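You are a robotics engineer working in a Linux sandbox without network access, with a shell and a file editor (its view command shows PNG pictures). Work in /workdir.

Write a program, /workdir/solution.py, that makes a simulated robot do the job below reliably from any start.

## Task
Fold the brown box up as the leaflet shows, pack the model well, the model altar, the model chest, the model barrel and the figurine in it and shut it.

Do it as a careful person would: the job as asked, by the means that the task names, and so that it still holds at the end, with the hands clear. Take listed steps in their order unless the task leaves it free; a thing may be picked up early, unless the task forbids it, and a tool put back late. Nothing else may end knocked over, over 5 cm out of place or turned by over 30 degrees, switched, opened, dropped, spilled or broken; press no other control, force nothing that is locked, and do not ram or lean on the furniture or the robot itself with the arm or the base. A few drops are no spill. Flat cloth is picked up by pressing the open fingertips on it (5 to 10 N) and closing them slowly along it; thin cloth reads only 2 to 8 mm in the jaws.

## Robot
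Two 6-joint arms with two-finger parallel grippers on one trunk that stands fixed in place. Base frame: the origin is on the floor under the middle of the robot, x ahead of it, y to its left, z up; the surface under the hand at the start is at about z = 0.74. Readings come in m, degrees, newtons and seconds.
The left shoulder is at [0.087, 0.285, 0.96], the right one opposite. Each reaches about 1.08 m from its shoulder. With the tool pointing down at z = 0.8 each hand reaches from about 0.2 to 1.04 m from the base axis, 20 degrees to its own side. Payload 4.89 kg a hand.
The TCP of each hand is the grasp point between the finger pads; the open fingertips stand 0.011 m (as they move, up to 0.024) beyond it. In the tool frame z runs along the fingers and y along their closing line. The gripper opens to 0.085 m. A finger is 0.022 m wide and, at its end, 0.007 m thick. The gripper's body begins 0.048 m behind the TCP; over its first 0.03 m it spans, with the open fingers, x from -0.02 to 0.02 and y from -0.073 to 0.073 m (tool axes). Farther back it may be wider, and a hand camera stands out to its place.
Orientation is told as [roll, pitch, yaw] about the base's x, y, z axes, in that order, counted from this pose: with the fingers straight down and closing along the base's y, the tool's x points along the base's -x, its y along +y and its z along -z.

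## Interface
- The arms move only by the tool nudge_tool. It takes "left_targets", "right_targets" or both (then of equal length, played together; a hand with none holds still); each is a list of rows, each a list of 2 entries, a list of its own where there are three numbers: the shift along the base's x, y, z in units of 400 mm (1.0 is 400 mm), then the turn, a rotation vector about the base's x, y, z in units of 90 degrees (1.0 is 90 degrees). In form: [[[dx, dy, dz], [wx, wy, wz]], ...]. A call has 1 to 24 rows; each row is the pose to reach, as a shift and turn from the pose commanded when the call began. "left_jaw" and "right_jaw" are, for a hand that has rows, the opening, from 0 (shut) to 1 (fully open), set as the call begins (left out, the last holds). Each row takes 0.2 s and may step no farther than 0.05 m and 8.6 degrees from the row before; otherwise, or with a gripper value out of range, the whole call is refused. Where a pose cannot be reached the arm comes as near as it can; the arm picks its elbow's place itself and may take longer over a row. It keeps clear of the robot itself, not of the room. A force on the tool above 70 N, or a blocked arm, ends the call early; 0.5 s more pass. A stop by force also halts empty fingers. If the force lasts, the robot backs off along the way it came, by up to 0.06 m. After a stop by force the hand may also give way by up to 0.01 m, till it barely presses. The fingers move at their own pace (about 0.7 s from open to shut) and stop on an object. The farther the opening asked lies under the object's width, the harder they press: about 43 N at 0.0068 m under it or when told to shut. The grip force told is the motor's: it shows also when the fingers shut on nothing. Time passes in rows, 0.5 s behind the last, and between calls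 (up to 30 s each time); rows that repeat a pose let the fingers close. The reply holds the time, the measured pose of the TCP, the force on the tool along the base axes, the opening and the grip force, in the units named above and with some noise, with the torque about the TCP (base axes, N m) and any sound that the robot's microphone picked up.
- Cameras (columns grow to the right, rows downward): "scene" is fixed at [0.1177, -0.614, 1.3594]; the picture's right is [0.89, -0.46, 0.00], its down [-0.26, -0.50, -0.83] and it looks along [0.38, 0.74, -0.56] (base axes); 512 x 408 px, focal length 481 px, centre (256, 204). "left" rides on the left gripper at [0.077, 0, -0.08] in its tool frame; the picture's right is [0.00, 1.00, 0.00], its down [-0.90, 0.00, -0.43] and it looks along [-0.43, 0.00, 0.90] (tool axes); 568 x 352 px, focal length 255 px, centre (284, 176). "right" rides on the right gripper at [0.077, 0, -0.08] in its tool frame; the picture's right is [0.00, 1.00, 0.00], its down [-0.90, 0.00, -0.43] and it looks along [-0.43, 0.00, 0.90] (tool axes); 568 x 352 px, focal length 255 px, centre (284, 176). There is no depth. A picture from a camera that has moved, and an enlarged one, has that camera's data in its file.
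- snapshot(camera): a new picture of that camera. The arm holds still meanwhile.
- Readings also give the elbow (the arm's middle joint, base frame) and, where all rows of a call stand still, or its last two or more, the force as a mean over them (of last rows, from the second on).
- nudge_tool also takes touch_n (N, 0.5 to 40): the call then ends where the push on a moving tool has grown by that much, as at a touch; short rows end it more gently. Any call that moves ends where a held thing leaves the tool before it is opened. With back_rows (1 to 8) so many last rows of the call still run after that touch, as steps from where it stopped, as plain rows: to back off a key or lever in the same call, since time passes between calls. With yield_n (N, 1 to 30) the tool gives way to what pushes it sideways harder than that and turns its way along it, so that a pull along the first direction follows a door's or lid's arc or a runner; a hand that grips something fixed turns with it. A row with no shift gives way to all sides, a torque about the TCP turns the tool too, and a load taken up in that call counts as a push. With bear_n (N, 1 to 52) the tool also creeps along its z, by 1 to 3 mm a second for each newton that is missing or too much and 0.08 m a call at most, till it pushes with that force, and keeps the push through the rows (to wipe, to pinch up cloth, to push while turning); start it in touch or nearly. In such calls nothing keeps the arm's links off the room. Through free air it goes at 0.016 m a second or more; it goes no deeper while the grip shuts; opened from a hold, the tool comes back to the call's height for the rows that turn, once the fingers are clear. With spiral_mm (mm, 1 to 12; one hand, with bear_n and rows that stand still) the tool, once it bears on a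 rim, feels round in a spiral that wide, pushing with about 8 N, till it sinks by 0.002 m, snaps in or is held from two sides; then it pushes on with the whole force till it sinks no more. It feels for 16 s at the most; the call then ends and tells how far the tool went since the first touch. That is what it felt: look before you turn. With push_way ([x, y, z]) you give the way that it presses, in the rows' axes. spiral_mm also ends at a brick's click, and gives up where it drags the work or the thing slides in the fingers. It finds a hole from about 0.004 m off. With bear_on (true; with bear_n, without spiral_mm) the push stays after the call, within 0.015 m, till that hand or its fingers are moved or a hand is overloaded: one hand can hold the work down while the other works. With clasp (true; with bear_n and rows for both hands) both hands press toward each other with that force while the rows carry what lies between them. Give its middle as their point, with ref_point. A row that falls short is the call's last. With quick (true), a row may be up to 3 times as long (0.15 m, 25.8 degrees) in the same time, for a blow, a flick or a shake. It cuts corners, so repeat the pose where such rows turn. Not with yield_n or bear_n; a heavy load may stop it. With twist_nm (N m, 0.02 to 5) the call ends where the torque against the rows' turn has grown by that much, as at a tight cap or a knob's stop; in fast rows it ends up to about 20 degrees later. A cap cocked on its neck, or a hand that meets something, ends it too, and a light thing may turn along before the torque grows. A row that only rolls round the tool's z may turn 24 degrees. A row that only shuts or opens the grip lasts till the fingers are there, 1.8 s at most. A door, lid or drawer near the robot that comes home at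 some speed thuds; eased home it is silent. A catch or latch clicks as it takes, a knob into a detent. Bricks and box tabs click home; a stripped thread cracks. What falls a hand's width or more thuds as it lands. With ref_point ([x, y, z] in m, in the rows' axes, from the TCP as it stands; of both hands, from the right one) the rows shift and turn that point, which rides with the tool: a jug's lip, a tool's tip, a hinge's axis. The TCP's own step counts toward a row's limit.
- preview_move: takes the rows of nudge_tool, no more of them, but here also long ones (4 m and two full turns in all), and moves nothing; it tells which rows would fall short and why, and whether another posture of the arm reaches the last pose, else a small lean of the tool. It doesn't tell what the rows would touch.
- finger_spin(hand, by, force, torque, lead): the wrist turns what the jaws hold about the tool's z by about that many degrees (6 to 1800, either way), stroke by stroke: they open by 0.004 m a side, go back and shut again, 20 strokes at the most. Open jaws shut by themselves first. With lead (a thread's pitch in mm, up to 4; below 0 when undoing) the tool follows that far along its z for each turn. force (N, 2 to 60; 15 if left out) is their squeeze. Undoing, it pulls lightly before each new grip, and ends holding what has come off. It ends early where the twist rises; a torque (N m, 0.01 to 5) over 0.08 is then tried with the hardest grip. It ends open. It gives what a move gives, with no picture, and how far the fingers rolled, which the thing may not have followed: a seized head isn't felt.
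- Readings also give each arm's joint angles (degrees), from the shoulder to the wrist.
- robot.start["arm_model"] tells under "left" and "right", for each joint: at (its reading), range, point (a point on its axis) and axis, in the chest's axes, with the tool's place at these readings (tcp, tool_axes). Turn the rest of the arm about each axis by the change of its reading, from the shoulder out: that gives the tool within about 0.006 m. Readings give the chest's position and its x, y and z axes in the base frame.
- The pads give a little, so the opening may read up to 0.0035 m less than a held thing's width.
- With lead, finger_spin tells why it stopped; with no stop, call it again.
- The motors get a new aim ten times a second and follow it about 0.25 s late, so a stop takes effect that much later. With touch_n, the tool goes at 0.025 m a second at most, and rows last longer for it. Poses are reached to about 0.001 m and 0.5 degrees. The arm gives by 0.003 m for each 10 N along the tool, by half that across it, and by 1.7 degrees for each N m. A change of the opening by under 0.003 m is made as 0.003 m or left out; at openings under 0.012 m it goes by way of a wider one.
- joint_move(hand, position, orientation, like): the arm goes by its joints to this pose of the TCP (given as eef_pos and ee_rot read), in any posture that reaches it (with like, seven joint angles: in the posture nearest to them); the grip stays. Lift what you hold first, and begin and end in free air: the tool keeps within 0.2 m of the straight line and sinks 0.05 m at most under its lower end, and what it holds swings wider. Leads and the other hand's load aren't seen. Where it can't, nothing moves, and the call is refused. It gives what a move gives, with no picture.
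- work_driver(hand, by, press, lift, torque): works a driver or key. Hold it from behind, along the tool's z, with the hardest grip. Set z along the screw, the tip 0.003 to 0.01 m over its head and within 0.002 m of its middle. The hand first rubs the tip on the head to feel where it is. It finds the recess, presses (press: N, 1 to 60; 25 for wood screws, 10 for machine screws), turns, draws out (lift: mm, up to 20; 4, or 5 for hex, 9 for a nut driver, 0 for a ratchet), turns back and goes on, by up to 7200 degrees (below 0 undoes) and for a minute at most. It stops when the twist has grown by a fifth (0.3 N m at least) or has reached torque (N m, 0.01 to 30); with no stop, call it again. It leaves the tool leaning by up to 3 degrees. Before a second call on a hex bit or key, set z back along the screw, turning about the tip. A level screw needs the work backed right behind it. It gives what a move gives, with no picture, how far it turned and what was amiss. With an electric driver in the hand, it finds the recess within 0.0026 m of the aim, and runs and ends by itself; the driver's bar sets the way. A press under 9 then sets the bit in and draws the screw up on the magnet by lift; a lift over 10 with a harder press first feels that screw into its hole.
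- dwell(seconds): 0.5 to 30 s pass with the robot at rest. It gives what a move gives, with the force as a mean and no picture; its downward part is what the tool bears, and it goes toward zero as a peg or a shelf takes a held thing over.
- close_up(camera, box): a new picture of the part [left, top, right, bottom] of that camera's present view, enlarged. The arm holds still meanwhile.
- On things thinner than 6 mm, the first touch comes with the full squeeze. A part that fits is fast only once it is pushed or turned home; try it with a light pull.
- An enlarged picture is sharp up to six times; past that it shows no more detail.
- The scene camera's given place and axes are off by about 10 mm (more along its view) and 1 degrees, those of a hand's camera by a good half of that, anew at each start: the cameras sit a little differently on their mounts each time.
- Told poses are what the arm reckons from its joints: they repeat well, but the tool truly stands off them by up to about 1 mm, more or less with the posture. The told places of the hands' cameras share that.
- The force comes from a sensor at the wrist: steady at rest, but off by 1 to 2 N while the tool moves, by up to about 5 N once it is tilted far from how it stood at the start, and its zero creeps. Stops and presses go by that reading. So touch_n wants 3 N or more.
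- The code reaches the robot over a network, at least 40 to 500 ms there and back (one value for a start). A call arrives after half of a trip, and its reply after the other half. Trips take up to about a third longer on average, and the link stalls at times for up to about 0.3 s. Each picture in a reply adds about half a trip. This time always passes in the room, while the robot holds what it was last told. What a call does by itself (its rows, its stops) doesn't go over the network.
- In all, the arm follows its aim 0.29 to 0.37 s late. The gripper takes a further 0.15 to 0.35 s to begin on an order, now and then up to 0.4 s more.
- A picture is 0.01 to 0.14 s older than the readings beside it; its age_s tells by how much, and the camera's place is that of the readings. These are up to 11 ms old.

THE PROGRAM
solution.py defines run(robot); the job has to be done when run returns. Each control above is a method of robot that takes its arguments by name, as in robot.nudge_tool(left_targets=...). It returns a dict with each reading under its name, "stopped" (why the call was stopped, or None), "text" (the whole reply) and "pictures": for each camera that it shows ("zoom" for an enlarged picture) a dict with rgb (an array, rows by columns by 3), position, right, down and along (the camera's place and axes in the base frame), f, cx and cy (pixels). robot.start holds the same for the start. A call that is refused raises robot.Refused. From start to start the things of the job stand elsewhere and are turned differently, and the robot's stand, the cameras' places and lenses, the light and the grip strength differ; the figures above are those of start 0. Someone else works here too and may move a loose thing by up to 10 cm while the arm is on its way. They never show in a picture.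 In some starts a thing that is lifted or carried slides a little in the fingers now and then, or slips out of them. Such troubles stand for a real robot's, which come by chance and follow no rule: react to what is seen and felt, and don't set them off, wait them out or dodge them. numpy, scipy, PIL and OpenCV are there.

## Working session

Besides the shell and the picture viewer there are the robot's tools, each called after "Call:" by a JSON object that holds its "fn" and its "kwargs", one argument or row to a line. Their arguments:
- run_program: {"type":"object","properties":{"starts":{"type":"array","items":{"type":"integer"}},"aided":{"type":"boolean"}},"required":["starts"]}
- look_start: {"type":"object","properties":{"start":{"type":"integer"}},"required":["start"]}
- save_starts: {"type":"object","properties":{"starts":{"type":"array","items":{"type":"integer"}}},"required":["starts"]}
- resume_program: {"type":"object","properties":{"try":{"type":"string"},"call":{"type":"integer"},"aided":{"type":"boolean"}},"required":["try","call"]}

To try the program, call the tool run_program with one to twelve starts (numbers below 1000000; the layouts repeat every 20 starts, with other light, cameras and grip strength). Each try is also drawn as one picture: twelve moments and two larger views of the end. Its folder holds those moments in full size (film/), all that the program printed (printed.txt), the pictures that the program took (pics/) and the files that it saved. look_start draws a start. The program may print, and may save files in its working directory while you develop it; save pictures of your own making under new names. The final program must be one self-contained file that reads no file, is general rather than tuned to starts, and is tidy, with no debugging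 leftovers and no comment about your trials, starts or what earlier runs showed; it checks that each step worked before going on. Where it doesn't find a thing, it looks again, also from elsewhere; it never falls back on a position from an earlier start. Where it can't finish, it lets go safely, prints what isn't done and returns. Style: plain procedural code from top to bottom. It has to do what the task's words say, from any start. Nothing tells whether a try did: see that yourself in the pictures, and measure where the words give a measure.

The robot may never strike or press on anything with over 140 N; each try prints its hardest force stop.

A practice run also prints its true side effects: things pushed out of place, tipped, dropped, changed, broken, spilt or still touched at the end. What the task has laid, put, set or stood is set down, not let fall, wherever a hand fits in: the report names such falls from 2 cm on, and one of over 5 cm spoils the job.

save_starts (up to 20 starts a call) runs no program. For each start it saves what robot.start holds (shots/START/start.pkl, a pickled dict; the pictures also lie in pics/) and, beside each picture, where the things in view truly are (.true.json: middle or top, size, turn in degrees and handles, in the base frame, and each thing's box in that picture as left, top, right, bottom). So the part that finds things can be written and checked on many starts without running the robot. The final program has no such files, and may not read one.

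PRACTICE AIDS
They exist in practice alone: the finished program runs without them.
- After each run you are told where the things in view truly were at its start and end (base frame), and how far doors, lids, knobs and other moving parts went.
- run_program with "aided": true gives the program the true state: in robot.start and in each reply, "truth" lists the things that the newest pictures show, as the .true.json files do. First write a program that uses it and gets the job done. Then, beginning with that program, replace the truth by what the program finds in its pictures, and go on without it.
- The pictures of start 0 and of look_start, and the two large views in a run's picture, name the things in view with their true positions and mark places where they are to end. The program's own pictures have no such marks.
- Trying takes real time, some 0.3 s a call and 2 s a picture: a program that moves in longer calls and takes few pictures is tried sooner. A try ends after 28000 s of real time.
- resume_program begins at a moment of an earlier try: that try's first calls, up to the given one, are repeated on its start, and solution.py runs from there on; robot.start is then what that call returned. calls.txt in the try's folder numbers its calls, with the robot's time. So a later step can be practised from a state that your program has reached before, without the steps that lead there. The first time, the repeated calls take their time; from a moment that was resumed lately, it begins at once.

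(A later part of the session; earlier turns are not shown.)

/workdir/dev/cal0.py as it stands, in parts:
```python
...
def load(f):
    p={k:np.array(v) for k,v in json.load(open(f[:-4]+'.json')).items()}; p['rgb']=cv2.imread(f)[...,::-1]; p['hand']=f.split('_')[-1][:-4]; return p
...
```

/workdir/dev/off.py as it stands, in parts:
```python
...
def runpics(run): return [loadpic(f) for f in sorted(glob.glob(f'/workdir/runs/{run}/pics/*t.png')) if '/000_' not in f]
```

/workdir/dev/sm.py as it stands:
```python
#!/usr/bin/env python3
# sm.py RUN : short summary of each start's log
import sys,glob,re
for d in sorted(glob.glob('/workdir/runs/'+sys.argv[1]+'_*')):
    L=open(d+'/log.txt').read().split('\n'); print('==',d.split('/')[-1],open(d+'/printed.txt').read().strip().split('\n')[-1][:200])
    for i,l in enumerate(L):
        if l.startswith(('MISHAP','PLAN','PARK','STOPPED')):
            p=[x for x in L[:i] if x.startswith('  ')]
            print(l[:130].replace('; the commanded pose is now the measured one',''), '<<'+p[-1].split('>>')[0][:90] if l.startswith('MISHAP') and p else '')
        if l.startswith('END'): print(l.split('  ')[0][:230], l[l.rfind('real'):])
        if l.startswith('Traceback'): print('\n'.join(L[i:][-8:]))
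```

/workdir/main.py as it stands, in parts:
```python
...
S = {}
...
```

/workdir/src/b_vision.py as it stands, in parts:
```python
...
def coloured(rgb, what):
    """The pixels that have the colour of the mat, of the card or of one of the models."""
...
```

Call:
{"fn": "run_program", "kwargs": {
  "starts": [0,8,13,5],
  "aided": true
}}

```text
start 0: the program ran to its end; ended at 641 s after 325 calls; force stops 0; side effects: none; picture: runs/039_start0/film.png
truly, at the start (base frame, m): brown box middle [0.516, 0.054, 0.741], turned 79.0 degrees; model well middle [0.517, -0.125, 0.749], turned -27.0 degrees; brown box inside top [0.514, 0.054, 0.742], turned 79.0 degrees; model altar middle [0.575, 0.226, 0.75], turned 132.0 degrees; model chest middle [0.347, -0.211, 0.751], turned -22.0 degrees; model barrel middle [0.398, 0.237, 0.752], turned -105.0 degrees; figurine middle [0.669, 0.206, 0.753], turned 120.0 degrees; brown box left front ear middle [0.582, -0.061, 0.741], turned to -0.0 degrees (shut 90.0, open 0.0); brown box left side middle [0.497, -0.045, 0.741], turned to -0.0 degrees (shut 90.0, open 0.0); crypt corner tile middle [0.635, -0.285, 0.777], turned -84.0 degrees; crypt corner tile middle [0.55, -0.285, 0.777], turned -86.0 degrees; brown box wall top middle [0.626, 0.033, 0.741], turned to -0.0 degrees (shut 90.0, open 0.0); brown box front wall middle [0.599, 0.038, 0.741], turned to -0.0 degrees (shut 90.0, open 0.0); brown box inner wall middle [0.652, 0.028, 0.741], turned to -0.0 degrees (shut 90.0, open 0.0); crypt wall tile middle [0.465, -0.285, 0.771], turned -87.0 degrees; brown box left back ear middle [0.414, -0.029, 0.741], turned to 0.0 degrees (shut 90.0, open 0.0)
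truly, at the end (base frame, m): brown box middle [0.435, 0.179, 0.757], turned 88.0 degrees; model well middle [0.517, -0.125, 0.749], turned -27.0 degrees; brown box inside top [0.433, 0.179, 0.758], turned 88.0 degrees; model altar middle [0.575, 0.226, 0.75], turned 132.0 degrees; model chest middle [0.347, -0.211, 0.751], turned -22.0 degrees; figurine middle [0.669, 0.206, 0.753], turned 120.0 degrees; brown box right side middle [0.438, 0.254, 0.794], turned to 80.5 degrees (shut 90.0, open 0.0); brown box right back ear middle [0.378, 0.229, 0.797], turned to 86.9 degrees (shut 90.0, open 0.0); brown box left side middle [0.434, 0.098, 0.768], turned to 84.0 degrees (shut 90.0, open 0.0); brown box left back ear middle [0.376, 0.124, 0.777], turned to 87.3 degrees (shut 90.0, open 0.0); brown box right front ear middle [0.496, 0.224, 0.791], turned to 87.7 degrees (shut 90.0, open 0.0); brown box inner wall middle [0.507, 0.169, 0.806], turned to 72.9 degrees (shut 90.0, open 0.0); brown box left front ear middle [0.494, 0.125, 0.772], turned to 87.4 degrees (shut 90.0, open 0.0); brown box back wall middle [0.35, 0.181, 0.761], turned to -0.5 degrees (shut 90.0, open 0.0); brown box right lid wing middle [0.27, 0.273, 0.768], turned to 1.2 degrees (shut 90.0, open 0.0); brown box front wall middle [0.512, 0.175, 0.772], turned to 50.6 degrees (shut 90.0, open 0.0)
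truly, parts that move: brown box left front ear turns from 90 (shut) to 0 (open) degrees: -0 at the start, -14.6 to 148.5 on the way, 87.4 at the end; brown box left side turns from 90 (shut) to 0 (open) degrees: -0 at the start, -0 to 142.9 on the way, 84 at the end; brown box wall top turns from 90 (shut) to 0 (open) degrees: -0 at the start, -0 to 58.9 on the way, 33 at the end; brown box front wall turns from 90 (shut) to 0 (open) degrees: -0 at the start, -0.2 to 90.6 on the way, 50.6 at the end; brown box inner wall turns from 90 (shut) to 0 (open) degrees: -0 at the start, -0 to 124.7 on the way, 72.9 at the end; brown box left back ear turns from 90 (shut) to 0 (open) degrees: 0 at the start, -14.6 to 148.5 on the way, 87.3 at the end; brown box right lid wing turns from 90 (shut) to 0 (open) degrees: 0 at the start, 0 to 6.1 on the way, 1.2 at the end; brown box right back ear turns from 90 (shut) to 0 (open) degrees: 0 at the start, -20.5 to 147.8 on the way, 86.9 at the end
Trying again: the box is not where it was
Trying again: the box is not where it was
Trying again: a pose is out of reach
While drawing back: a pose is out of reach
Trying again: a pose is out of reach
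While drawing back: a pose is out of reach
Trying again: a pose is out of reach
While drawing back: a pose is out of reach
Trying again: a pose is out of reach
While drawing back: a pose is out of reach
Trying again: a pose is out of reach
While drawing back: a pose is out of reach
Trying again: a pose is out of reach
While drawing back: a pose is out of reach
Trying again: a pose is out of reach
While drawing back: a pose is out of reach
Trying again: the front wall is not locked
Stopped, as the front wall is not locked. Not done: fold the box, pack the models, shut the box.

start 8: the program ran to its end; ended at 719 s after 374 calls; force stops 0; side effects: none; picture: runs/039_start8/film.png
truly, at the start (base frame, m): brown box middle [0.621, -0.19, 0.741], turned -34.0 degrees; model well middle [0.452, -0.244, 0.749], turned 83.0 degrees; brown box inside top [0.621, -0.189, 0.742], turned -34.0 degrees; model altar middle [0.762, 0.098, 0.75], turned 126.0 degrees; model chest middle [0.466, -0.343, 0.751], turned -169.0 degrees; model barrel middle [0.458, -0.024, 0.752], turned 78.0 degrees; figurine middle [0.498, 0.112, 0.753], turned -105.0 degrees; crypt wall tile middle [0.565, -0.435, 0.771], turned -87.0 degrees; crypt corner tile middle [0.65, -0.435, 0.777], turned -86.0 degrees; brown box inner wall middle [0.543, -0.305, 0.741], turned to -0.0 degrees (shut 90.0, open 0.0); brown box wall top middle [0.558, -0.283, 0.741], turned to -0.0 degrees (shut 90.0, open 0.0); brown box front wall middle [0.573, -0.261, 0.741], turned to -0.0 degrees (shut 90.0, open 0.0); brown box left lid wing middle [0.64, 0.0, 0.741], turned to 0.0 degrees (shut 90.0, open 0.0); brown box right front ear middle [0.655, -0.319, 0.741], turned to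 -0.0 degrees (shut 90.0, open 0.0); brown box left back ear middle [0.585, -0.064, 0.741], turned to 0.0 degrees (shut 90.0, open 0.0); model plank door middle [0.565, -0.525, 0.769], turned -90.0 degrees
truly, at the end (base frame, m): brown box middle [0.606, -0.047, 0.744], turned -43.0 degrees; model well middle [0.439, -0.398, 0.749], turned 82.0 degrees; brown box inside top [0.607, -0.046, 0.745], turned -43.0 degrees; model chest middle [0.466, -0.343, 0.751], turned -169.0 degrees; model barrel middle [0.456, 0.059, 0.752], turned 79.0 degrees; figurine middle [0.498, 0.112, 0.753], turned -105.0 degrees; brown box inner wall middle [0.565, -0.09, 0.802], turned to 81.9 degrees (shut 90.0, open 0.0); brown box right front ear middle [0.611, -0.125, 0.774], turned to 102.1 degrees (shut 90.0, open 0.0); brown box right side middle [0.667, -0.106, 0.767], turned to 69.5 degrees (shut 90.0, open 0.0); brown box wall top middle [0.551, -0.105, 0.789], turned to 4.4 degrees (shut 90.0, open 0.0); brown box right back ear middle [0.689, -0.046, 0.778], turned to 86.5 degrees (shut 90.0, open 0.0); brown box left lid wing middle [0.656, 0.137, 0.758], turned to -0.5 degrees (shut 90.0, open 0.0); brown box front wall middle [0.558, -0.098, 0.764], turned to 70.3 degrees (shut 90.0, open 0.0); brown box left back ear middle [0.611, 0.035, 0.773], turned to 75.7 degrees (shut 90.0, open 0.0); brown box lid middle [0.719, 0.073, 0.758], turned to 2.4 degrees (shut 90.0, open 0.0); brown box lid flap middle [0.771, 0.128, 0.767], turned to -1.4 degrees (shut 90.0, open 0.0)
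truly, parts that move: brown box inner wall turns from 90 (shut) to 0 (open) degrees: -0 at the start, -0 to 132 on the way, 81.9 at the end; brown box wall top turns from 90 (shut) to 0 (open) degrees: -0 at the start, -0.2 to 68 on the way, 4.4 at the end; brown box front wall turns from 90 (shut) to 0 (open) degrees: -0 at the start, -0.2 to 124.2 on the way, 70.3 at the end; brown box left lid wing turns from 90 (shut) to 0 (open) degrees: 0 at the start, -0.6 to 0.1 on the way, -0.5 at the end; brown box right front ear turns from 90 (shut) to 0 (open) degrees: -0 at the start, -21 to 172 on the way, 102.1 at the end; brown box left back ear turns from 90 (shut) to 0 (open) degrees: 0 at the start, -16.4 to 147.7 on the way, 75.7 at the end; brown box left front ear turns from 90 (shut) to 0 (open) degrees: -0 at the start, -16.4 to 172 on the way, 101.8 at the end; brown box left side turns from 90 (shut) to 0 (open) degrees: -0 at the start, -0 to 143.2 on the way, 85.3 at the end
Trying again: a pose is out of reach
While drawing back: a pose is out of reach
Trying again: a pose is out of reach
While drawing back: a pose is out of reach
Trying again: a pose is out of reach
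While drawing back: a pose is out of reach
Trying again: something is in the way of the holding hand
While drawing back: a pose is out of reach
Trying again: something is in the way of the holding hand
Trying again: something is in the way of the holding hand
Trying again: the two walls are not between the fingers
Trying again: the box is not where it was
Trying again: something is in the way of the holding hand
Trying again: the front wall is not locked
Stopped, as the front wall is not locked. Not done: fold the box, pack the models, shut the box.

start 13: the program ran to its end; ended at 691 s after 347 calls; force stops 0; side effects: none; picture: runs/039_start13/film.png
truly, at the start (base frame, m): brown box middle [0.511, 0.152, 0.741], turned -71.0 degrees; model well middle [0.351, -0.032, 0.749], turned -153.0 degrees; brown box inside top [0.512, 0.152, 0.742], turned -71.0 degrees; model altar middle [0.336, 0.327, 0.75], turned -100.0 degrees; model chest middle [0.36, -0.107, 0.751], turned 177.0 degrees; model barrel middle [0.429, 0.302, 0.752], turned -136.0 degrees; figurine middle [0.337, 0.229, 0.753], turned -127.0 degrees; brown box right side middle [0.543, 0.057, 0.741], turned to -0.0 degrees (shut 90.0, open 0.0); small caddy drawer middle [0.54, 0.665, 0.761], turned -86.0 degrees; brown box right front ear middle [0.461, 0.029, 0.741], turned to -0.0 degrees (shut 90.0, open 0.0); brown box right back ear middle [0.623, 0.085, 0.741], turned to 0.0 degrees (shut 90.0, open 0.0); crypt corner tile middle [0.55, -0.235, 0.777], turned -86.0 degrees; crypt corner tile middle [0.635, -0.235, 0.777], turned -84.0 degrees; brown box front wall middle [0.43, 0.124, 0.741], turned to -0.0 degrees (shut 90.0, open 0.0); brown box right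 lid wing middle [0.699, 0.122, 0.741], turned to 0.0 degrees (shut 90.0, open 0.0); crypt wall tile middle [0.465, -0.235, 0.771], turned -87.0 degrees
truly, at the end (base frame, m): brown box middle [0.532, 0.14, 0.741], turned -88.0 degrees; model well middle [0.415, -0.074, 0.749], turned -153.0 degrees; brown box inside top [0.533, 0.14, 0.743], turned -88.0 degrees; model altar middle [0.336, 0.327, 0.75], turned -100.0 degrees; model chest middle [0.36, -0.107, 0.751], turned 177.0 degrees; model barrel middle [0.429, 0.302, 0.752], turned -136.0 degrees; figurine middle [0.337, 0.229, 0.753], turned -127.0 degrees; brown box right side middle [0.534, 0.062, 0.766], turned to 85.1 degrees (shut 90.0, open 0.0); brown box right back ear middle [0.592, 0.09, 0.768], turned to 86.9 degrees (shut 90.0, open 0.0); brown box left side middle [0.53, 0.219, 0.766], turned to 84.9 degrees (shut 90.0, open 0.0); brown box left back ear middle [0.589, 0.194, 0.768], turned to 87.3 degrees (shut 90.0, open 0.0); brown box right front ear middle [0.474, 0.089, 0.768], turned to 87.2 degrees (shut 90.0, open 0.0); brown box inner wall middle [0.462, 0.138, 0.793], turned to 72.2 degrees (shut 90.0, open 0.0); brown box back wall middle [0.617, 0.143, 0.741], turned to -0.1 degrees (shut 90.0, open 0.0); brown box right lid wing middle [0.703, 0.055, 0.741], turned to 0.6 degrees (shut 90.0, open 0.0); brown box left front ear middle [0.471, 0.188, 0.768], turned to 87.1 degrees (shut 90.0, open 0.0)
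truly, parts that move: brown box right side turns from 90 (shut) to 0 (open) degrees: -0 at the start, -0 to 143.1 on the way, 85.1 at the end; brown box right front ear turns from 90 (shut) to 0 (open) degrees: -0 at the start, -16.2 to 148.3 on the way, 87.2 at the end; brown box right back ear turns from 90 (shut) to 0 (open) degrees: 0 at the start, -16.1 to 147.8 on the way, 86.9 at the end; brown box front wall turns from 90 (shut) to 0 (open) degrees: -0 at the start, -0.2 to 90.5 on the way, 50 at the end; brown box right lid wing turns from 90 (shut) to 0 (open) degrees: 0 at the start, 0 to 0.6 on the way, 0.6 at the end; brown box left front ear turns from 90 (shut) to 0 (open) degrees: -0 at the start, -14.2 to 148.1 on the way, 87.1 at the end; brown box wall top turns from 90 (shut) to 0 (open) degrees: -0 at the start, -0 to 67.7 on the way, 37.1 at the end; brown box inner wall turns from 90 (shut) to 0 (open) degrees: -0 at the start, -0 to 124.1 on the way, 72.2 at the end
Trying again: the box is not where it was
Trying again: the box is not where it was
Trying again: the box is not where it was
Trying again: the box is not where it was
Trying again: the box is not where it was
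Trying again: the box is not where it was
Trying again: the box is not where it was
Trying again: the box is not where it was
Trying again: the box is not where it was
Trying again: the front wall is not locked
Stopped, as the front wall is not locked. Not done: fold the box, pack the models, shut the box.

start 5: the program ran to its end; ended at 346 s after 243 calls; force stops 0; side effects: none; picture: runs/039_start5/film.png
truly, at the start (base frame, m): brown box middle [0.578, -0.104, 0.741], turned -69.0 degrees; model well middle [0.548, -0.331, 0.749], turned -179.0 degrees; brown box inside top [0.58, -0.104, 0.742], turned -69.0 degrees; model altar middle [0.68, 0.117, 0.75], turned -89.0 degrees; model chest middle [0.658, -0.291, 0.751], turned 99.0 degrees; model barrel middle [0.581, 0.069, 0.752], turned -54.0 degrees; figurine middle [0.451, 0.069, 0.753], turned -71.0 degrees; crypt corner tile middle [0.65, -0.435, 0.777], turned -86.0 degrees; crypt wall tile middle [0.565, -0.435, 0.771], turned -87.0 degrees; brown box left back ear middle [0.621, 0.02, 0.741], turned to 0.0 degrees (shut 90.0, open 0.0); brown box left lid wing middle [0.703, 0.04, 0.741], turned to 0.0 degrees (shut 90.0, open 0.0); crypt corner tile middle [0.735, -0.435, 0.777], turned -84.0 degrees; brown box left side middle [0.542, -0.01, 0.741], turned to -0.0 degrees (shut 90.0, open 0.0); brown box right front ear middle [0.533, -0.229, 0.741], turned to -0.0 degrees (shut 90.0, open 0.0); model plank door middle [0.565, -0.525, 0.769], turned -90.0 degrees; brown box right side middle [0.614, -0.198, 0.741], turned to -0.0 degrees (shut 90.0, open 0.0)
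truly, at the end (base frame, m): brown box middle [0.58, -0.105, 0.741], turned -69.0 degrees; model well middle [0.548, -0.331, 0.749], turned -179.0 degrees; brown box inside top [0.582, -0.104, 0.743], turned -69.0 degrees; model altar middle [0.68, 0.117, 0.75], turned -89.0 degrees; model chest middle [0.658, -0.291, 0.751], turned 99.0 degrees; model barrel middle [0.581, 0.069, 0.752], turned -54.0 degrees; figurine middle [0.451, 0.069, 0.753], turned -71.0 degrees; brown box right back ear middle [0.688, -0.15, 0.765], turned to -3.5 degrees (shut 90.0, open 0.0); brown box right side middle [0.608, -0.178, 0.766], turned to 84.6 degrees (shut 90.0, open 0.0); brown box right lid wing middle [0.77, -0.129, 0.741], turned to -0.0 degrees (shut 90.0, open 0.0); brown box back wall middle [0.66, -0.075, 0.741], turned to 0.0 degrees (shut 90.0, open 0.0); brown box right front ear middle [0.528, -0.211, 0.765], turned to -3.9 degrees (shut 90.0, open 0.0); brown box lid middle [0.735, -0.046, 0.741], turned to -0.0 degrees (shut 90.0, open 0.0); brown box left lid wing middle [0.705, 0.039, 0.741], turned to -0.0 degrees (shut 90.0, open 0.0); brown box left back ear middle [0.631, -0.001, 0.765], turned to -0.3 degrees (shut 90.0, open 0.0); box leaflet middle [0.953, -0.096, 0.873], turned -91.0 degrees
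truly, parts that move: brown box left back ear turns from 90 (shut) to 0 (open) degrees: 0 at the start, -14.5 to 0.1 on the way, -0.3 at the end; brown box left lid wing turns from 90 (shut) to 0 (open) degrees: 0 at the start, 0 to 0 on the way, -0 at the end; brown box left side turns from 90 (shut) to 0 (open) degrees: -0 at the start, -0 to 142.8 on the way, 84.4 at the end; brown box right front ear turns from 90 (shut) to 0 (open) degrees: -0 at the start, -16 to -0 on the way, -3.9 at the end; brown box right side turns from 90 (shut) to 0 (open) degrees: -0 at the start, -0 to 143.1 on the way, 84.6 at the end; brown box inner wall turns from 90 (shut) to 0 (open) degrees: -0 at the start, -0 to -0 on the way, -0 at the end; brown box wall top turns from 90 (shut) to 0 (open) degrees: -0 at the start, -0 to -0 on the way, -0 at the end; brown box front wall turns from 90 (shut) to 0 (open) degrees: -0 at the start, -0 to -0 on the way, 0 at the end
Trying again: the model barrel is not where it was
Trying again: the model barrel is not where it was
Trying again: the model barrel is not where it was
Trying again: the model barrel is not where it was
Trying again: the model barrel is not where it was
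Trying again: the model barrel is not where it was
Trying again: the model barrel is not where it was
Trying again: the model barrel is not where it was
Trying again: the model barrel is not where it was
Trying again: the model barrel is not where it was
Trying again: the model barrel is not where it was
Trying again: the model barrel is not where it was
Trying again: the models could not be set aside
Stopped, as the models could not be set aside. Not done: fold the box, pack the models, shut the box.
```

```bash
cd /workdir; python3 dev/sm.py 039 | awk '!s[substr($0,12,60)]++' | cut -c1-210; grep -h "CALIB" runs/039*/log.txt | cut -c1-260
```

```text
== 039_start0 Stopped, as the front wall is not locked. Not done: fold the box, pack the models, shut the box.
PLAN (array([516.,  56.,  90.]), array([588.,  56.,  90.]), array([580.,  56.,  90.])) 
MISHAP 244 the box is not where it was <<  243 t502 hold<hold_for_front l(-22.8 14.5 4.3) F(6 -2 23) o0.0 iw:80
MISHAP 267 the box is not where it was <<  266 t540 hold<hold_for_front l(-21.4 14.5 4.2) F(1 -5 25) o0.0 bw:14 l:-2 rlw:6
MISHAP 285 a pose is out of reach <<  285 t575 hold<hold_for_front l(-20.7 19.2 111.9) F(0 1 1) o0.0 
MISHAP 291 a pose is out of reach <<  291 t585 hold<hold_for_front l(-29.1 24.2 121.9) F(-0 1 0) o0.0 
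MISHAP 297 a pose is out of reach <<  297 t595 hold<hold_for_front l(-28.1 23.0 122.1) F(0 1 0) o0.0 
MISHAP 303 a pose is out of reach <<  303 t605 hold<hold_for_front l(-28.5 23.4 121.5) F(0 1 0) o0.0 
MISHAP 309 a pose is out of reach <<  309 t616 hold<hold_for_front l(-28.5 23.6 122.9) F(-0 1 1) o0.0 
MISHAP 315 a pose is out of reach <<  315 t626 hold<hold_for_front l(-29.0 23.5 122.3) F(0 1 -0) o0.0 
MISHAP 321 a pose is out of reach <<  321 t636 hold<hold_for_front l(-27.8 23.8 122.4) F(-0 1 0) o0.0 
MISHAP 325 the front wall is not locked <<  323 t641 inspect<fold_front l(-94.4 84.3 211.0) F(0 -1 0) o0.0 r(152.5 116.4 189.6) F(-0
END pose [303.5 192.7 -98.1] ls:90/84 rs:88/80 rfe:87/88 rbe:87/87 lfe:87/87 lbe:87/87 fw:32 wt:86 iw:92/73 true [435. 179.] 88.0 real 329
== 039_start13 Stopped, as the front wall is not locked. Not done: fold the box, pack the models, shut the box.
PLAN (array([512.,  68., -90.]), array([488.,  56., -90.]), array([488.,  56., -90.])) 
PARK model well [416. -74.] 
MISHAP 262 the box is not where it was <<  261 t548 hold<hold_for_front l(22.6 14.5 5.6) F(2 6 26) o0.0
MISHAP 272 the box is not where it was <<  271 t566 hold<hold_for_front l(21.7 13.6 5.6) F(1 2 24) o0.0
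MISHAP 282 the box is not where it was <<  281 t583 hold<hold_for_front l(21.8 14.7 5.4) F(2 5 24) o0.0
MISHAP 292 the box is not where it was <<  291 t600 hold<hold_for_front l(22.0 14.4 5.2) F(3 6 26) o0.0
MISHAP 302 the box is not where it was <<  301 t616 hold<hold_for_front l(20.9 14.5 5.4) F(2 6 24) o0.0
MISHAP 312 the box is not where it was <<  311 t633 hold<hold_for_front l(22.0 14.1 5.5) F(3 6 26) o0.0
MISHAP 322 the box is not where it was <<  321 t650 hold<hold_for_front l(21.7 14.5 5.5) F(2 6 26) o0.0
MISHAP 332 the box is not where it was <<  331 t667 hold<hold_for_front l(22.0 14.9 5.7) F(2 5 24) o0.0
MISHAP 342 the box is not where it was <<  341 t684 hold<hold_for_front l(21.6 15.2 5.2) F(2 5 24) o0.0
MISHAP 347 the front wall is not locked <<  345 t691 inspect<fold_front l(118.9 108.5 211.4) F(1 0 1) o0.0 r(-120.4 41.0 191.9) F(0 
END pose [675.9 146.3 real 337
== 039_start5 Stopped, as the models could not be set aside. Not done: fold the box, pack the models, shut the box.
PLAN (array([588., -68., -90.]), array([540., -68., -90.]), array([540., -68., -90.])) 
MISHAP 90 the model barrel is not where it was <<  89 t168 look_down_on<clear_zones r(105.8 15.3 160.3) F(-0 0 0) o85.1
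MISHAP 103 the model barrel is not where it was <<  102 t184 look_down_on<clear_zones r(108.2 5.8 161.0) F(0 -0 1) o85.1
MISHAP 116 the model barrel is not where it was <<  115 t200 look_down_on<clear_zones r(107.2 15.2 160.5) F(0 0 0) o85.1
MISHAP 129 the model barrel is not where it was <<  128 t214 look_down_on<clear_zones r(107.5 4.2 160.0) F(-0 0 0) o85.1
MISHAP 142 the model barrel is not where it was <<  141 t229 look_down_on<clear_zones r(107.5 3.7 160.1) F(0 -0 0) o85.1
MISHAP 155 the model barrel is not where it was <<  154 t246 look_down_on<clear_zones r(107.4 3.8 159.9) F(1 0 -0) o85.1
MISHAP 168 the model barrel is not where it was <<  167 t262 look_down_on<clear_zones r(106.3 13.1 160.4) F(-0 -0 0) o85.1
MISHAP 181 the model barrel is not where it was <<  180 t278 look_down_on<clear_zones r(107.7 -0.5 160.5) F(-0 0 0) o85.1
MISHAP 194 the model barrel is not where it was <<  193 t294 look_down_on<clear_zones r(107.4 -0.5 160.3) F(-0 0 0) o85.1
MISHAP 207 the model barrel is not where it was <<  206 t308 look_down_on<clear_zones r(106.8 12.3 159.9) F(-0 -0 0) o85.1
MISHAP 220 the model barrel is not where it was <<  219 t322 look_down_on<clear_zones r(106.3 13.2 160.0) F(-0 -0 0) o85.1
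MISHAP 233 the model barrel is not where it was <<  232 t336 look_down_on<clear_zones r(106.8 12.9 160.2) F(-0 0 -0) o85.1
MISHAP 243 the models could not be set aside <<  241 t345 survey_pictures<survey l(-214.9 208.9 318.5) F(0 1 -0) o84.7 r(102.8 86.2 319.1
END pose [ 580.9 -105. real 163
== 039_start8 Stopped, as the front wall is not locked. Not done: fold the box, pack the models, shut the box.
PARK model well [ 440. -398.] 
PARK model barrel [458.  58.] 
MISHAP 273 a pose is out of reach <<  273 t570 hold<hold_for_front l(-25.8 -95.9 123.0) F(-2 1 -1) o0.0 
MISHAP 280 a pose is out of reach <<  280 t581 hold<hold_for_front l(-48.6 -84.4 141.8) F(-2 0 -0) o0.0 
MISHAP 287 a pose is out of reach <<  287 t591 hold<hold_for_front l(-51.6 -83.5 142.0) F(-1 0 -0) o0.0 l:4 
MISHAP 295 something is in the way of the holding hand <<  295 t605 feel_way<hold l(-21.8 16.7 20.7) F(-1 0 -0) o0.0 l:-1 
MISHAP 307 something is in the way of the holding hand <<  307 t622 feel_way<hold l(-22.2 15.2 33.9) F(-1 2 -1) o0.0 
MISHAP 320 something is in the way of the holding hand <<  320 t640 feel_way<hold l(-22.0 15.4 14.2) F(-0 2 -0) o0.0 
MISHAP 341 the two walls are not between the fingers <<  341 t674 roll_inner_wall<fold_front r(40.5 -54.4 30.4) F(-0 2 27) o21.5 fw:118 iw:96 ls:
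MISHAP 356 the box is not where it was <<  355 t696 hold<hold_for_front l(-21.2 16.4 9.4) F(-0 1 24) o0.0 bw:1 l:13
MISHAP 369 something is in the way of the holding hand <<  369 t713 feel_way<hold l(-21.8 15.4 15.3) F(0 1 0) o0.0 
MISHAP 374 the front wall is not locked <<  372 t718 inspect<fold_front l(-103.1 143.5 211.0) F(-0 1 -2) o0.0 r(65.8 -37.5 210.2) F(
END pose [622.3 -31.9 -43.5] ls:86 rs:85/70 rfe:87/102 rbe:87/86 lfe:87 lbe:87/76 fw:36/70 wt:51/4 iw:38/82 true [606. -47.] -43.0 real 378
CALIB [286, 274, 236, 232, 135, 127, 215, 255, 260, 269, 248, 309] pose [516.7  53.9  79.3]  true [516.  54.] 79.0 {'left': [-1.21, -2.36, -1.35, 0.46, 0.03, -0.36, 0.82], 'right': [-0.08, 5.07, 0.07, 0.19, -0.14, 0.51, 0.6]} near 296.0
CALIB [372, 296, 307, 212, 205, 121, 371, 257, 382, 230, 240, 369] pose [511.5 153.7 -70.9]  true [511. 152.] -71.0 {'left': [1.28, -6.97, -13.42, -0.04, -0.21, -0.15, 0.21], 'right': [-3.93, 0.91, 5.22, -0.57, -0.06, -0.35, 0.22]} near 296.0
CALIB [332, 354, 353, 368, 235, 234, 316, 284, 386, 328, 254, 385] pose [ 579.2 -104.6  -69.1]  true [ 578. -104.] -69.0 {'left': [-0.79, -3.89, -8.07, -0.16, -0.87, 0.52, 0.19], 'right': [-2.74, -2.76, 8.74, -0.82, 0.11, -0.1, 0.28]} near 396.0
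CALIB [311, 323, 252, 366, 204, 280, 99, 265, 255, 347, 316, 368] pose [ 622.2 -189.   -34.1]  true [ 621. -190.] -34.0 {'left': [-2.49, 7.1, 9.3, 0.15, 0.24, 0.19, 0.24], 'right': [4.03, -6.52, -11.59, -0.32, -0.42, 0.55, 0.44]} near 396.0
```

```bash
cd /workdir; grep -n -A40 "press_ridge" runs/039_start0/log.txt | sed -n 1,22p | cut -c1-200; grep -B12 -m1 "press_ridge" runs/039_start0/log.txt | cut -c1-200; echo; grep -B8 -A16 -m1 "press_ridge" runs/039_start13/log.txt | cut -c1-200; echo;  grep -B6 -A16 -m1 "press_ridge" runs/039_start8/log.txt | cut -c1-200
```

```text
195:  219 t461 press_ridge<roll_inner_wall r(-37.7 -57.5 75.3) F(0 0 0) o0.0
196:  220 t462 feel_way<press_ridge r(-37.7 -56.2 56.8) F(-0 -0 -0) o0.0
197:  221 t464 press_ridge<roll_inner_wall r(-37.8 -57.6 55.0) F(-2 2 15) o0.0 rs:88
198:  222 t467 press_ridge<roll_inner_wall r(-37.7 -57.8 54.9) F(-1 3 25) o0.0 iw:122
199:  223 t469 press_ridge<roll_inner_wall r(-37.8 -58.6 54.7) F(-2 6 34) o0.0 wt:58
200:  224 t472 press_ridge<roll_inner_wall r(-37.7 -59.1 54.5) F(-4 6 44) o0.0
201:  225 t473 press_ridge<roll_inner_wall r(-38.2 -54.1 88.2) F(-0 -0 -0) o0.0
202-  226 t475 set_jaw<roll_inner_wall l(40.2 -58.1 18.6) F(-0 1 2) o24.8 iw:109 wt:47
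203-  227 t476 rise<roll_inner_wall l(46.3 -55.7 89.4) F(4 -6 -48) o24.8 fw:88 iw:104 wt:43
204-  228 t479 inspect<fold_front l(121.3 75.9 211.8) F(-2 -3 1) o7.9 r(-125.5 83.6 189.6) F(0 -0 -0) o0.0 fw:91 iw:125 wt:54
205-LOCATE 230 2 False [1, 2] pose [235.4  30.5  89.7] ls:90/88 rs:88/88 rfe:87/90 rbe:87/87 lfe:87/90 lbe:87/88 fw:44/91 wt:14/55 iw:0/124 true [384. 146.] 93.0
206-  231 t483 survey_pictures<inspect l(140.4 -154.1 318.0) F(-0 -0 0) o85.1 r(-200.2 -153.2 297.3) F(1 -0 -0) o85.1 iw:72 ls:84 wt:33
207-  234 t485 survey_pictures<inspect l(141.4 -309.4 317.8) F(-0 1 -0) o85.1 r(-199.4 -308.2 296.6) F(1 -0 0) o85.1 fw:51
208-  237 t487 survey_pictures<inspect l(141.8 -464.7 317.6) F(-0 1 0) o85.1 r(-198.6 -463.2 296.7) F(0 -0 0) o85.1
209-LOCATE 239 6 True [50, 12, 34, 1, 0, 0] pose [437.9 357.3 182.7] ls:90 rs:88 rfe:87 rbe:87 lfe:87 lbe:87 fw:120 wt:87/33 iw:92/72 true [433. 193.] 92.0
210-  240 t493 hold<hold_for_front r(9.7 334.5 202.1) F(-0 -0 -0) o85.1
211-  241 t497 hold<hold_for_front l(-22.2 14.5 55.2) F(-0 1 1) o0.0
212-  242 t500 feel_way<hold l(-22.4 14.3 10.3) F(0 1 1) o0.0 iw:77
213-  243 t502 hold<hold_for_front l(-22.8 14.5 4.3) F(6 -2 23) o0.0 iw:80
214-LOCATE 244 1 False [0] pose [375.9 283.3 152.7] ls:90/84 rs:88/86 rfe:87/87 rbe:87/87 lfe:87/88 lbe:87 fw:120/51 wt:87/34 iw:92/80 true [433. 192.] 91.0
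215-MISHAP 244 the box is not where it was
216-  245 t503 release<recover l(-48.2 -93.0 21.8) F(-0 1 -0) o0.0 iw:73
  207 t439 roll_inner_wall<fold_front l(40.0 -111.1 47.1) F(-1 -2 -0) o32.0 iw:65
  208 t441 roll_inner_wall<fold_front l(39.7 -87.4 53.1) F(-0 -3 -0) o32.0 fw:61 iw:71
  209 t442 roll_inner_wall<fold_front l(40.1 -73.3 53.2) F(-1 -3 0) o32.0 fw:73
  210 t444 roll_inner_wall<fold_front l(40.4 -58.8 47.6) F(-1 -3 2) o32.0 fw:86 iw:82
  211 t445 roll_inner_wall<fold_front l(40.5 -49.3 41.9) F(-1 -3 1) o32.0 fw:90 iw:90 wt:11
  212 t447 roll_inner_wall<fold_front l(39.9 -46.7 33.7) F(-1 -1 2) o32.0 iw:108
  213 t449 roll_inner_wall<fold_front l(40.1 -46.3 25.1) F(-0 0 3) o32.0 iw:121
  214 t451 roll_inner_wall<fold_front l(40.1 -52.2 20.1) F(-0 0 4) o20.3 iw:124 wt:31
  215 t453 roll_inner_wall<fold_front l(40.2 -55.9 18.0) F(-1 -2 1) o12.8 ls:88 wt:46
  216 t454 roll_inner_wall<fold_front l(40.3 -58.3 17.8) F(-0 -1 0) o7.6 wt:55
  217 t456 release<roll_inner_wall r(-22.7 15.8 20.0) F(1 0 0) o0.0
  218 t457 rise<release r(-22.6 15.7 112.0) F(1 -0 0) o0.0
  219 t461 press_ridge<roll_inner_wall r(-37.7 -57.5 75.3) F(0 0 0) o0.0

  229 t491 roll_inner_wall<fold_front l(-40.3 -47.7 41.9) F(-1 -1 1) o32.0 fw:90 iw:90 lfe:90 wt:9
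  230 t493 roll_inner_wall<fold_front l(-40.8 -45.7 32.8) F(0 -1 2) o32.0 iw:110
  231 t494 roll_inner_wall<fold_front l(-40.3 -44.9 25.1) F(0 -1 4) o32.3 iw:120 wt:13
  232 t496 roll_inner_wall<fold_front l(-40.2 -50.8 19.5) F(0 -4 6) o21.1 iw:124 wt:31
  233 t499 roll_inner_wall<fold_front l(-40.3 -54.5 18.2) F(-1 0 1) o13.6 ls:87 wt:44
  234 t501 roll_inner_wall<fold_front l(-40.4 -57.7 17.6) F(1 -2 0) o7.5 wt:56
  235 t502 release<roll_inner_wall r(22.8 15.2 20.1) F(-1 -1 -1) o0.0
  236 t503 rise<release r(23.0 15.2 111.8) F(-1 -1 -1) o0.0
  237 t507 press_ridge<roll_inner_wall r(37.8 -57.1 75.1) F(-0 -1 0) o0.0
  238 t509 feel_way<press_ridge r(38.0 -56.7 57.0) F(-1 -0 0) o0.0
  239 t511 press_ridge<roll_inner_wall r(37.9 -56.3 54.7) F(3 -2 15) o0.0
  240 t513 press_ridge<roll_inner_wall r(37.8 -56.2 54.5) F(1 -3 26) o0.0 iw:121
  241 t516 press_ridge<roll_inner_wall r(37.6 -54.6 53.2) F(3 -3 34) o0.0 iw:115 wt:65
  242 t518 press_ridge<roll_inner_wall r(37.5 -54.1 52.8) F(4 -5 44) o0.0 iw:113 wt:68
  243 t519 press_ridge<roll_inner_wall r(38.7 -60.1 91.2) F(-0 -1 0) o0.0
  244 t522 set_jaw<roll_inner_wall l(-40.7 -55.8 18.3) F(-1 -0 1) o25.2 iw:104 wt:53
  245 t523 rise<roll_inner_wall l(-47.0 -59.0 91.1) F(-6 7 -46) o25.2 fw:87 iw:98 wt:48
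  246 t525 inspect<fold_front l(-126.1 82.9 210.1) F(-0 -0 1) o8.2 r(122.4 73.4 192.3) F(-1 -2 0) o0.0 fw:90 iw:122 wt:58
LOCATE 248 2 False [1, 0] pose [ 871.8   -6.  -175.4] ls:87/88 rs:87/88 rfe:87/90 rbe:87/87 lfe:87/90 lbe:87/88 fw:0/90 wt:18/58 iw:86/122 true [657. 162.] -91.0
  249 t530 survey_pictures<inspect l(464.5 -214.1 317.4) F(-0 -1 -0) o85.3 r(496.2 125.1 299.5) F(-0 0 -0) o85.3 fw:50 iw:72 lfe:87 wt:37 >>heard: thud
  252 t533 survey_pictures<inspect l(311.3 -201.5 318.1) F(0 -1 0) o85.3 r(341.9 137.0 299.1) F(1 -0 0) o85.3
  255 t535 survey_pictures<inspect l(156.7 -189.1 318.2) F(0 -0 0) o85.3 r(186.8 150.3 299.1) F(1 0 -0) o85.3
LOCATE 257 6 True [27, 10, 75, 67, 34, 17] pose [698.  147.1  91.6] ls:87 rs:87 rfe:87 rbe:87 lfe:87 lbe:87/87 fw:0 wt:112 iw:92 true [531. 140.] -88.0
  258 t541 hold<hold_for_front r(-129.7 82.4 204.8) F(1 1 0) o85.3
  259 t543 hold<hold_for_front l(22.8 14.2 55.4) F(1 -0 1) o0.0

  254 t536 roll_inner_wall<fold_front r(39.9 -46.6 24.8) F(-0 -2 5) o32.9 iw:123 wt:10
  255 t537 roll_inner_wall<fold_front r(39.8 -52.0 19.7) F(0 -4 8) o21.1 iw:126 wt:29
  256 t539 roll_inner_wall<fold_front r(39.6 -56.1 17.9) F(-0 -1 2) o13.7 ls:87 wt:44
  257 t541 roll_inner_wall<fold_front r(39.9 -58.7 17.7) F(0 -3 3) o7.8 wt:56
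  258 t542 release<roll_inner_wall l(-21.4 14.7 21.0) F(-1 1 -1) o0.0 iw:123
  259 t544 rise<release l(-21.3 14.5 111.6) F(-1 0 -1) o0.0
  260 t547 press_ridge<roll_inner_wall l(-38.0 -57.5 75.1) F(-1 0 -1) o0.0
  261 t549 feel_way<press_ridge l(-37.9 -56.6 56.6) F(-0 0 -0) o0.0
  262 t551 press_ridge<roll_inner_wall l(-37.9 -56.5 56.0) F(-2 -3 13) o0.0
  263 t553 press_ridge<roll_inner_wall l(-37.8 -56.3 55.7) F(-4 -6 26) o0.0 rs:88 wt:59
  264 t556 press_ridge<roll_inner_wall l(-37.7 -56.0 55.2) F(-4 -5 34) o0.0 iw:117 wt:63
  265 t558 press_ridge<roll_inner_wall l(-37.7 -54.4 54.0) F(-5 -5 44) o0.0 iw:112 wt:68
  266 t559 press_ridge<roll_inner_wall l(-38.3 -59.5 88.7) F(-0 0 -2) o0.0
  267 t561 set_jaw<roll_inner_wall r(39.9 -56.6 17.7) F(-1 1 2) o24.8 iw:103 wt:52
  268 t562 rise<roll_inner_wall r(45.7 -60.6 89.3) F(6 9 -46) o25.2 iw:100 wt:48
  269 t564 inspect<fold_front l(-126.7 52.3 190.1) F(-1 1 -1) o0.0 r(120.7 50.5 209.3) F(-1 1 1) o7.8 iw:123 wt:56
LOCATE 271 2 True [172, 0] pose [948.7  16.4 -90.8] ls:86/89 rs:85/89 rfe:87/90 rbe:87/87 lfe:87/90 lbe:87/87 fw:45/90 wt:3/56 iw:0/123 true [ 708. -153.] -89.0
  272 t567 hold<hold_for_front r(130.1 -296.7 209.3) F(-0 1 1) o7.8
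  273 t570 hold<hold_for_front l(-25.8 -95.9 123.0) F(-2 1 -1) o0.0 >>left hand out of reach, approached as far as the arm can: row 10 (row 10: joint 3 at its end (1 is at the shoulder); short by 0.02
MISHAP 273 a pose is out of reach
  274 t571 recover<recover l(-27.6 -94.4 130.5) F(-1 0 -1) o0.0 >>left hand out of reach, approached as far as the arm can: row 1 (row 1: joint 3 at its end (1 is at the shoulder); short by 0.008 m an
  275 t573 set_jaw<recover r(130.5 -296.9 210.3) F(-0 1 1) o18.9 fw:85 iw:94 wt:43
  276 t576 inspect<fold_front l(-118.2 -301.0 211.1) F(-1 0 -1) o0.0 r(130.4 -296.9 209.8) F(-0 1 1) o8.1 fw:90 iw:126 wt:46
```

```bash
cd /workdir; cat dev/off.py; grep -E "MODELS|LOCATE|MEASURE" runs/039_start5/log.txt | head -12 | cut -c1-220; ls runs/039_start5/pics | head -60 | tr '\n' ' '
```

```text
import sys,json,glob,cv2,numpy as np,time,pickle
sys.path.insert(0,'/workdir'); from main import *
np.set_printoptions(precision=1,suppress=True,linewidth=200)
def loadpic(f):
    p=json.load(open(f[:-4]+'.json')); u,_,v=np.linalg.svd(np.column_stack([p['right'],p['down'],p['along']]))
    return {'hand':f.split('_')[-1][:-4],'rgb':(cv2.imread(f)[...,::-1]*S.get('gains',{}).get(f.split('_')[-1][:-4],1)).astype('f4'),'place':np.array(p['position'])*1000,'axes':u@v,'f':p['f'],'middle':np.array([p['cx'],p['cy']])-.5,'file':f}
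def fresh():
    S.update(gains={h:np.ones(3) for h in HANDS},angles={},models={},pose=np.array([550.,0,0]),mounts={h:np.array([0,0,0,0,0,0,.45]) for h in HANDS})
def runpics(run): return [loadpic(f) for f in sorted(glob.glob(f'/workdir/runs/{run}/pics/*t.png')) if '/000_' not in f]
LOCATE 9 6 True [54, 173, 66, 160, 21, 115] pose [576.  -99.7 -68.9]  true [ 578. -104.] -69.0
LOCATE 32 6 True [329, 352, 354, 369, 235, 231] pose [ 579.1 -104.6  -69.1]  true [ 578. -104.] -69.0
MODELS []  chest[ 658. -294.]e[ 0. -3.] figurine[452.  68.]e[ 1. -1.] well[ 550. -332.]e[ 2. -1.] barrel[582.  68.]e[ 1. -1.] altar[682. 116.]e[ 2. -1.]
LOCATE 35 2 True [363, 369] pose [ 578.6 -104.7  -69. ]  true [ 578. -104.] -69.0
LOCATE 40 1 True [343] pose [ 578.3 -104.1  -69.1]  true [ 578. -104.] -69.0
LOCATE 54 2 True [395, 358] pose [ 579.9 -105.   -69. ] ls:87/84 true [ 580. -105.] -69.0
LOCATE 59 1 True [326] pose [ 580.3 -105.4  -69.1] ls:87/84 true [ 580. -105.] -69.0
LOCATE 78 2 True [385, 368] pose [ 580.7 -105.4  -69.1] ls:87/84 rs:84/85 true [ 580. -105.] -69.0
LOCATE 87 6 True [374, 300, 372, 323, 248, 199] pose [ 580.9 -104.7  -69.2] ls:87 rs:84/85 true [ 580. -105.] -69.0
MODELS []  chest[ 658. -294.]e[ 0. -3.] figurine[452.  68.]e[ 1. -1.] well[ 550. -332.]e[ 2. -1.] barrel[ 556. -198.]e[ -25. -267.] altar[682. 116.]e[ 2. -1.]
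MEASURE 90 model barrel None [(array([581.,  69., 752.]), -54.0, 0)]
LOCATE 100 6 True [372, 284, 367, 319, 242, 199] pose [ 581.1 -105.   -69.2] ls:87 rs:84/85 true [ 580. -105.] -69.0
000_left.json 000_left.png 000_right.json 000_right.png 000_scene.json 000_scene.png 002_left.json 002_left.png 003_right.json 003_right.png 005_left.json 005_left.png 006_right.json 006_right.png 009_left.json 009_left.png 010_right.json 010_right.png 014_left.json 014_left.png 017_left.json 017_left.png 019_left.json 019_left.png 023_right.json 023_right.png 026_right.json 026_right.png 028_right.json 028_right.png 031_left.json 031_left.png 032_right.json 032_right.png 034_left.json 034_left.png 035_right.json 035_right.png 038_left.json 038_left.png 039_right.json 039_right.png 042_left.json 042_left.png 043_right.json 043_right.png 049_left.json 049_left.png 067_left.json 067_left.png 068_right.json 068_right.png 074_right.json 074_right.png 097_left.json 097_left.png 098_right.json 098_right.png 101_left.json 101_left.png 
```

```bash
cd /workdir; cat >> dev/off.py <<'EOF'
def state(run,call):
    st,room,tall=pickle.load(open(glob.glob(f'/workdir/runs/{run}')[0]+'/state.pkl','rb'))
    S.update(st[call],room=room.astype('f4'),tall=tall); return list(st)
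EOF
cat > /tmp/t.py <<'EOF'
import sys; sys.path.insert(0,'/workdir/dev')
from off import *
state('039_start5',87)
P=runpics('039_start5')[26:32]
ims=[]
for p in P[:4]:
    im=np.uint8(np.clip(p['rgb'],0,255)).copy(); m=coloured(p['rgb'],'model barrel'); im[m]=(255,0,255); ims.append(im[...,::-1])
    print(p['file'][-14:],m.sum())
cv2.imwrite('/tmp/m.png',np.vstack([np.hstack(ims[:2]),np.hstack(ims[2:])]))
EOF
python3 /tmp/t.py
```

```text
s/101_left.png 2945
/102_right.png 1002
s/104_left.png 3818
/105_right.png 957
```

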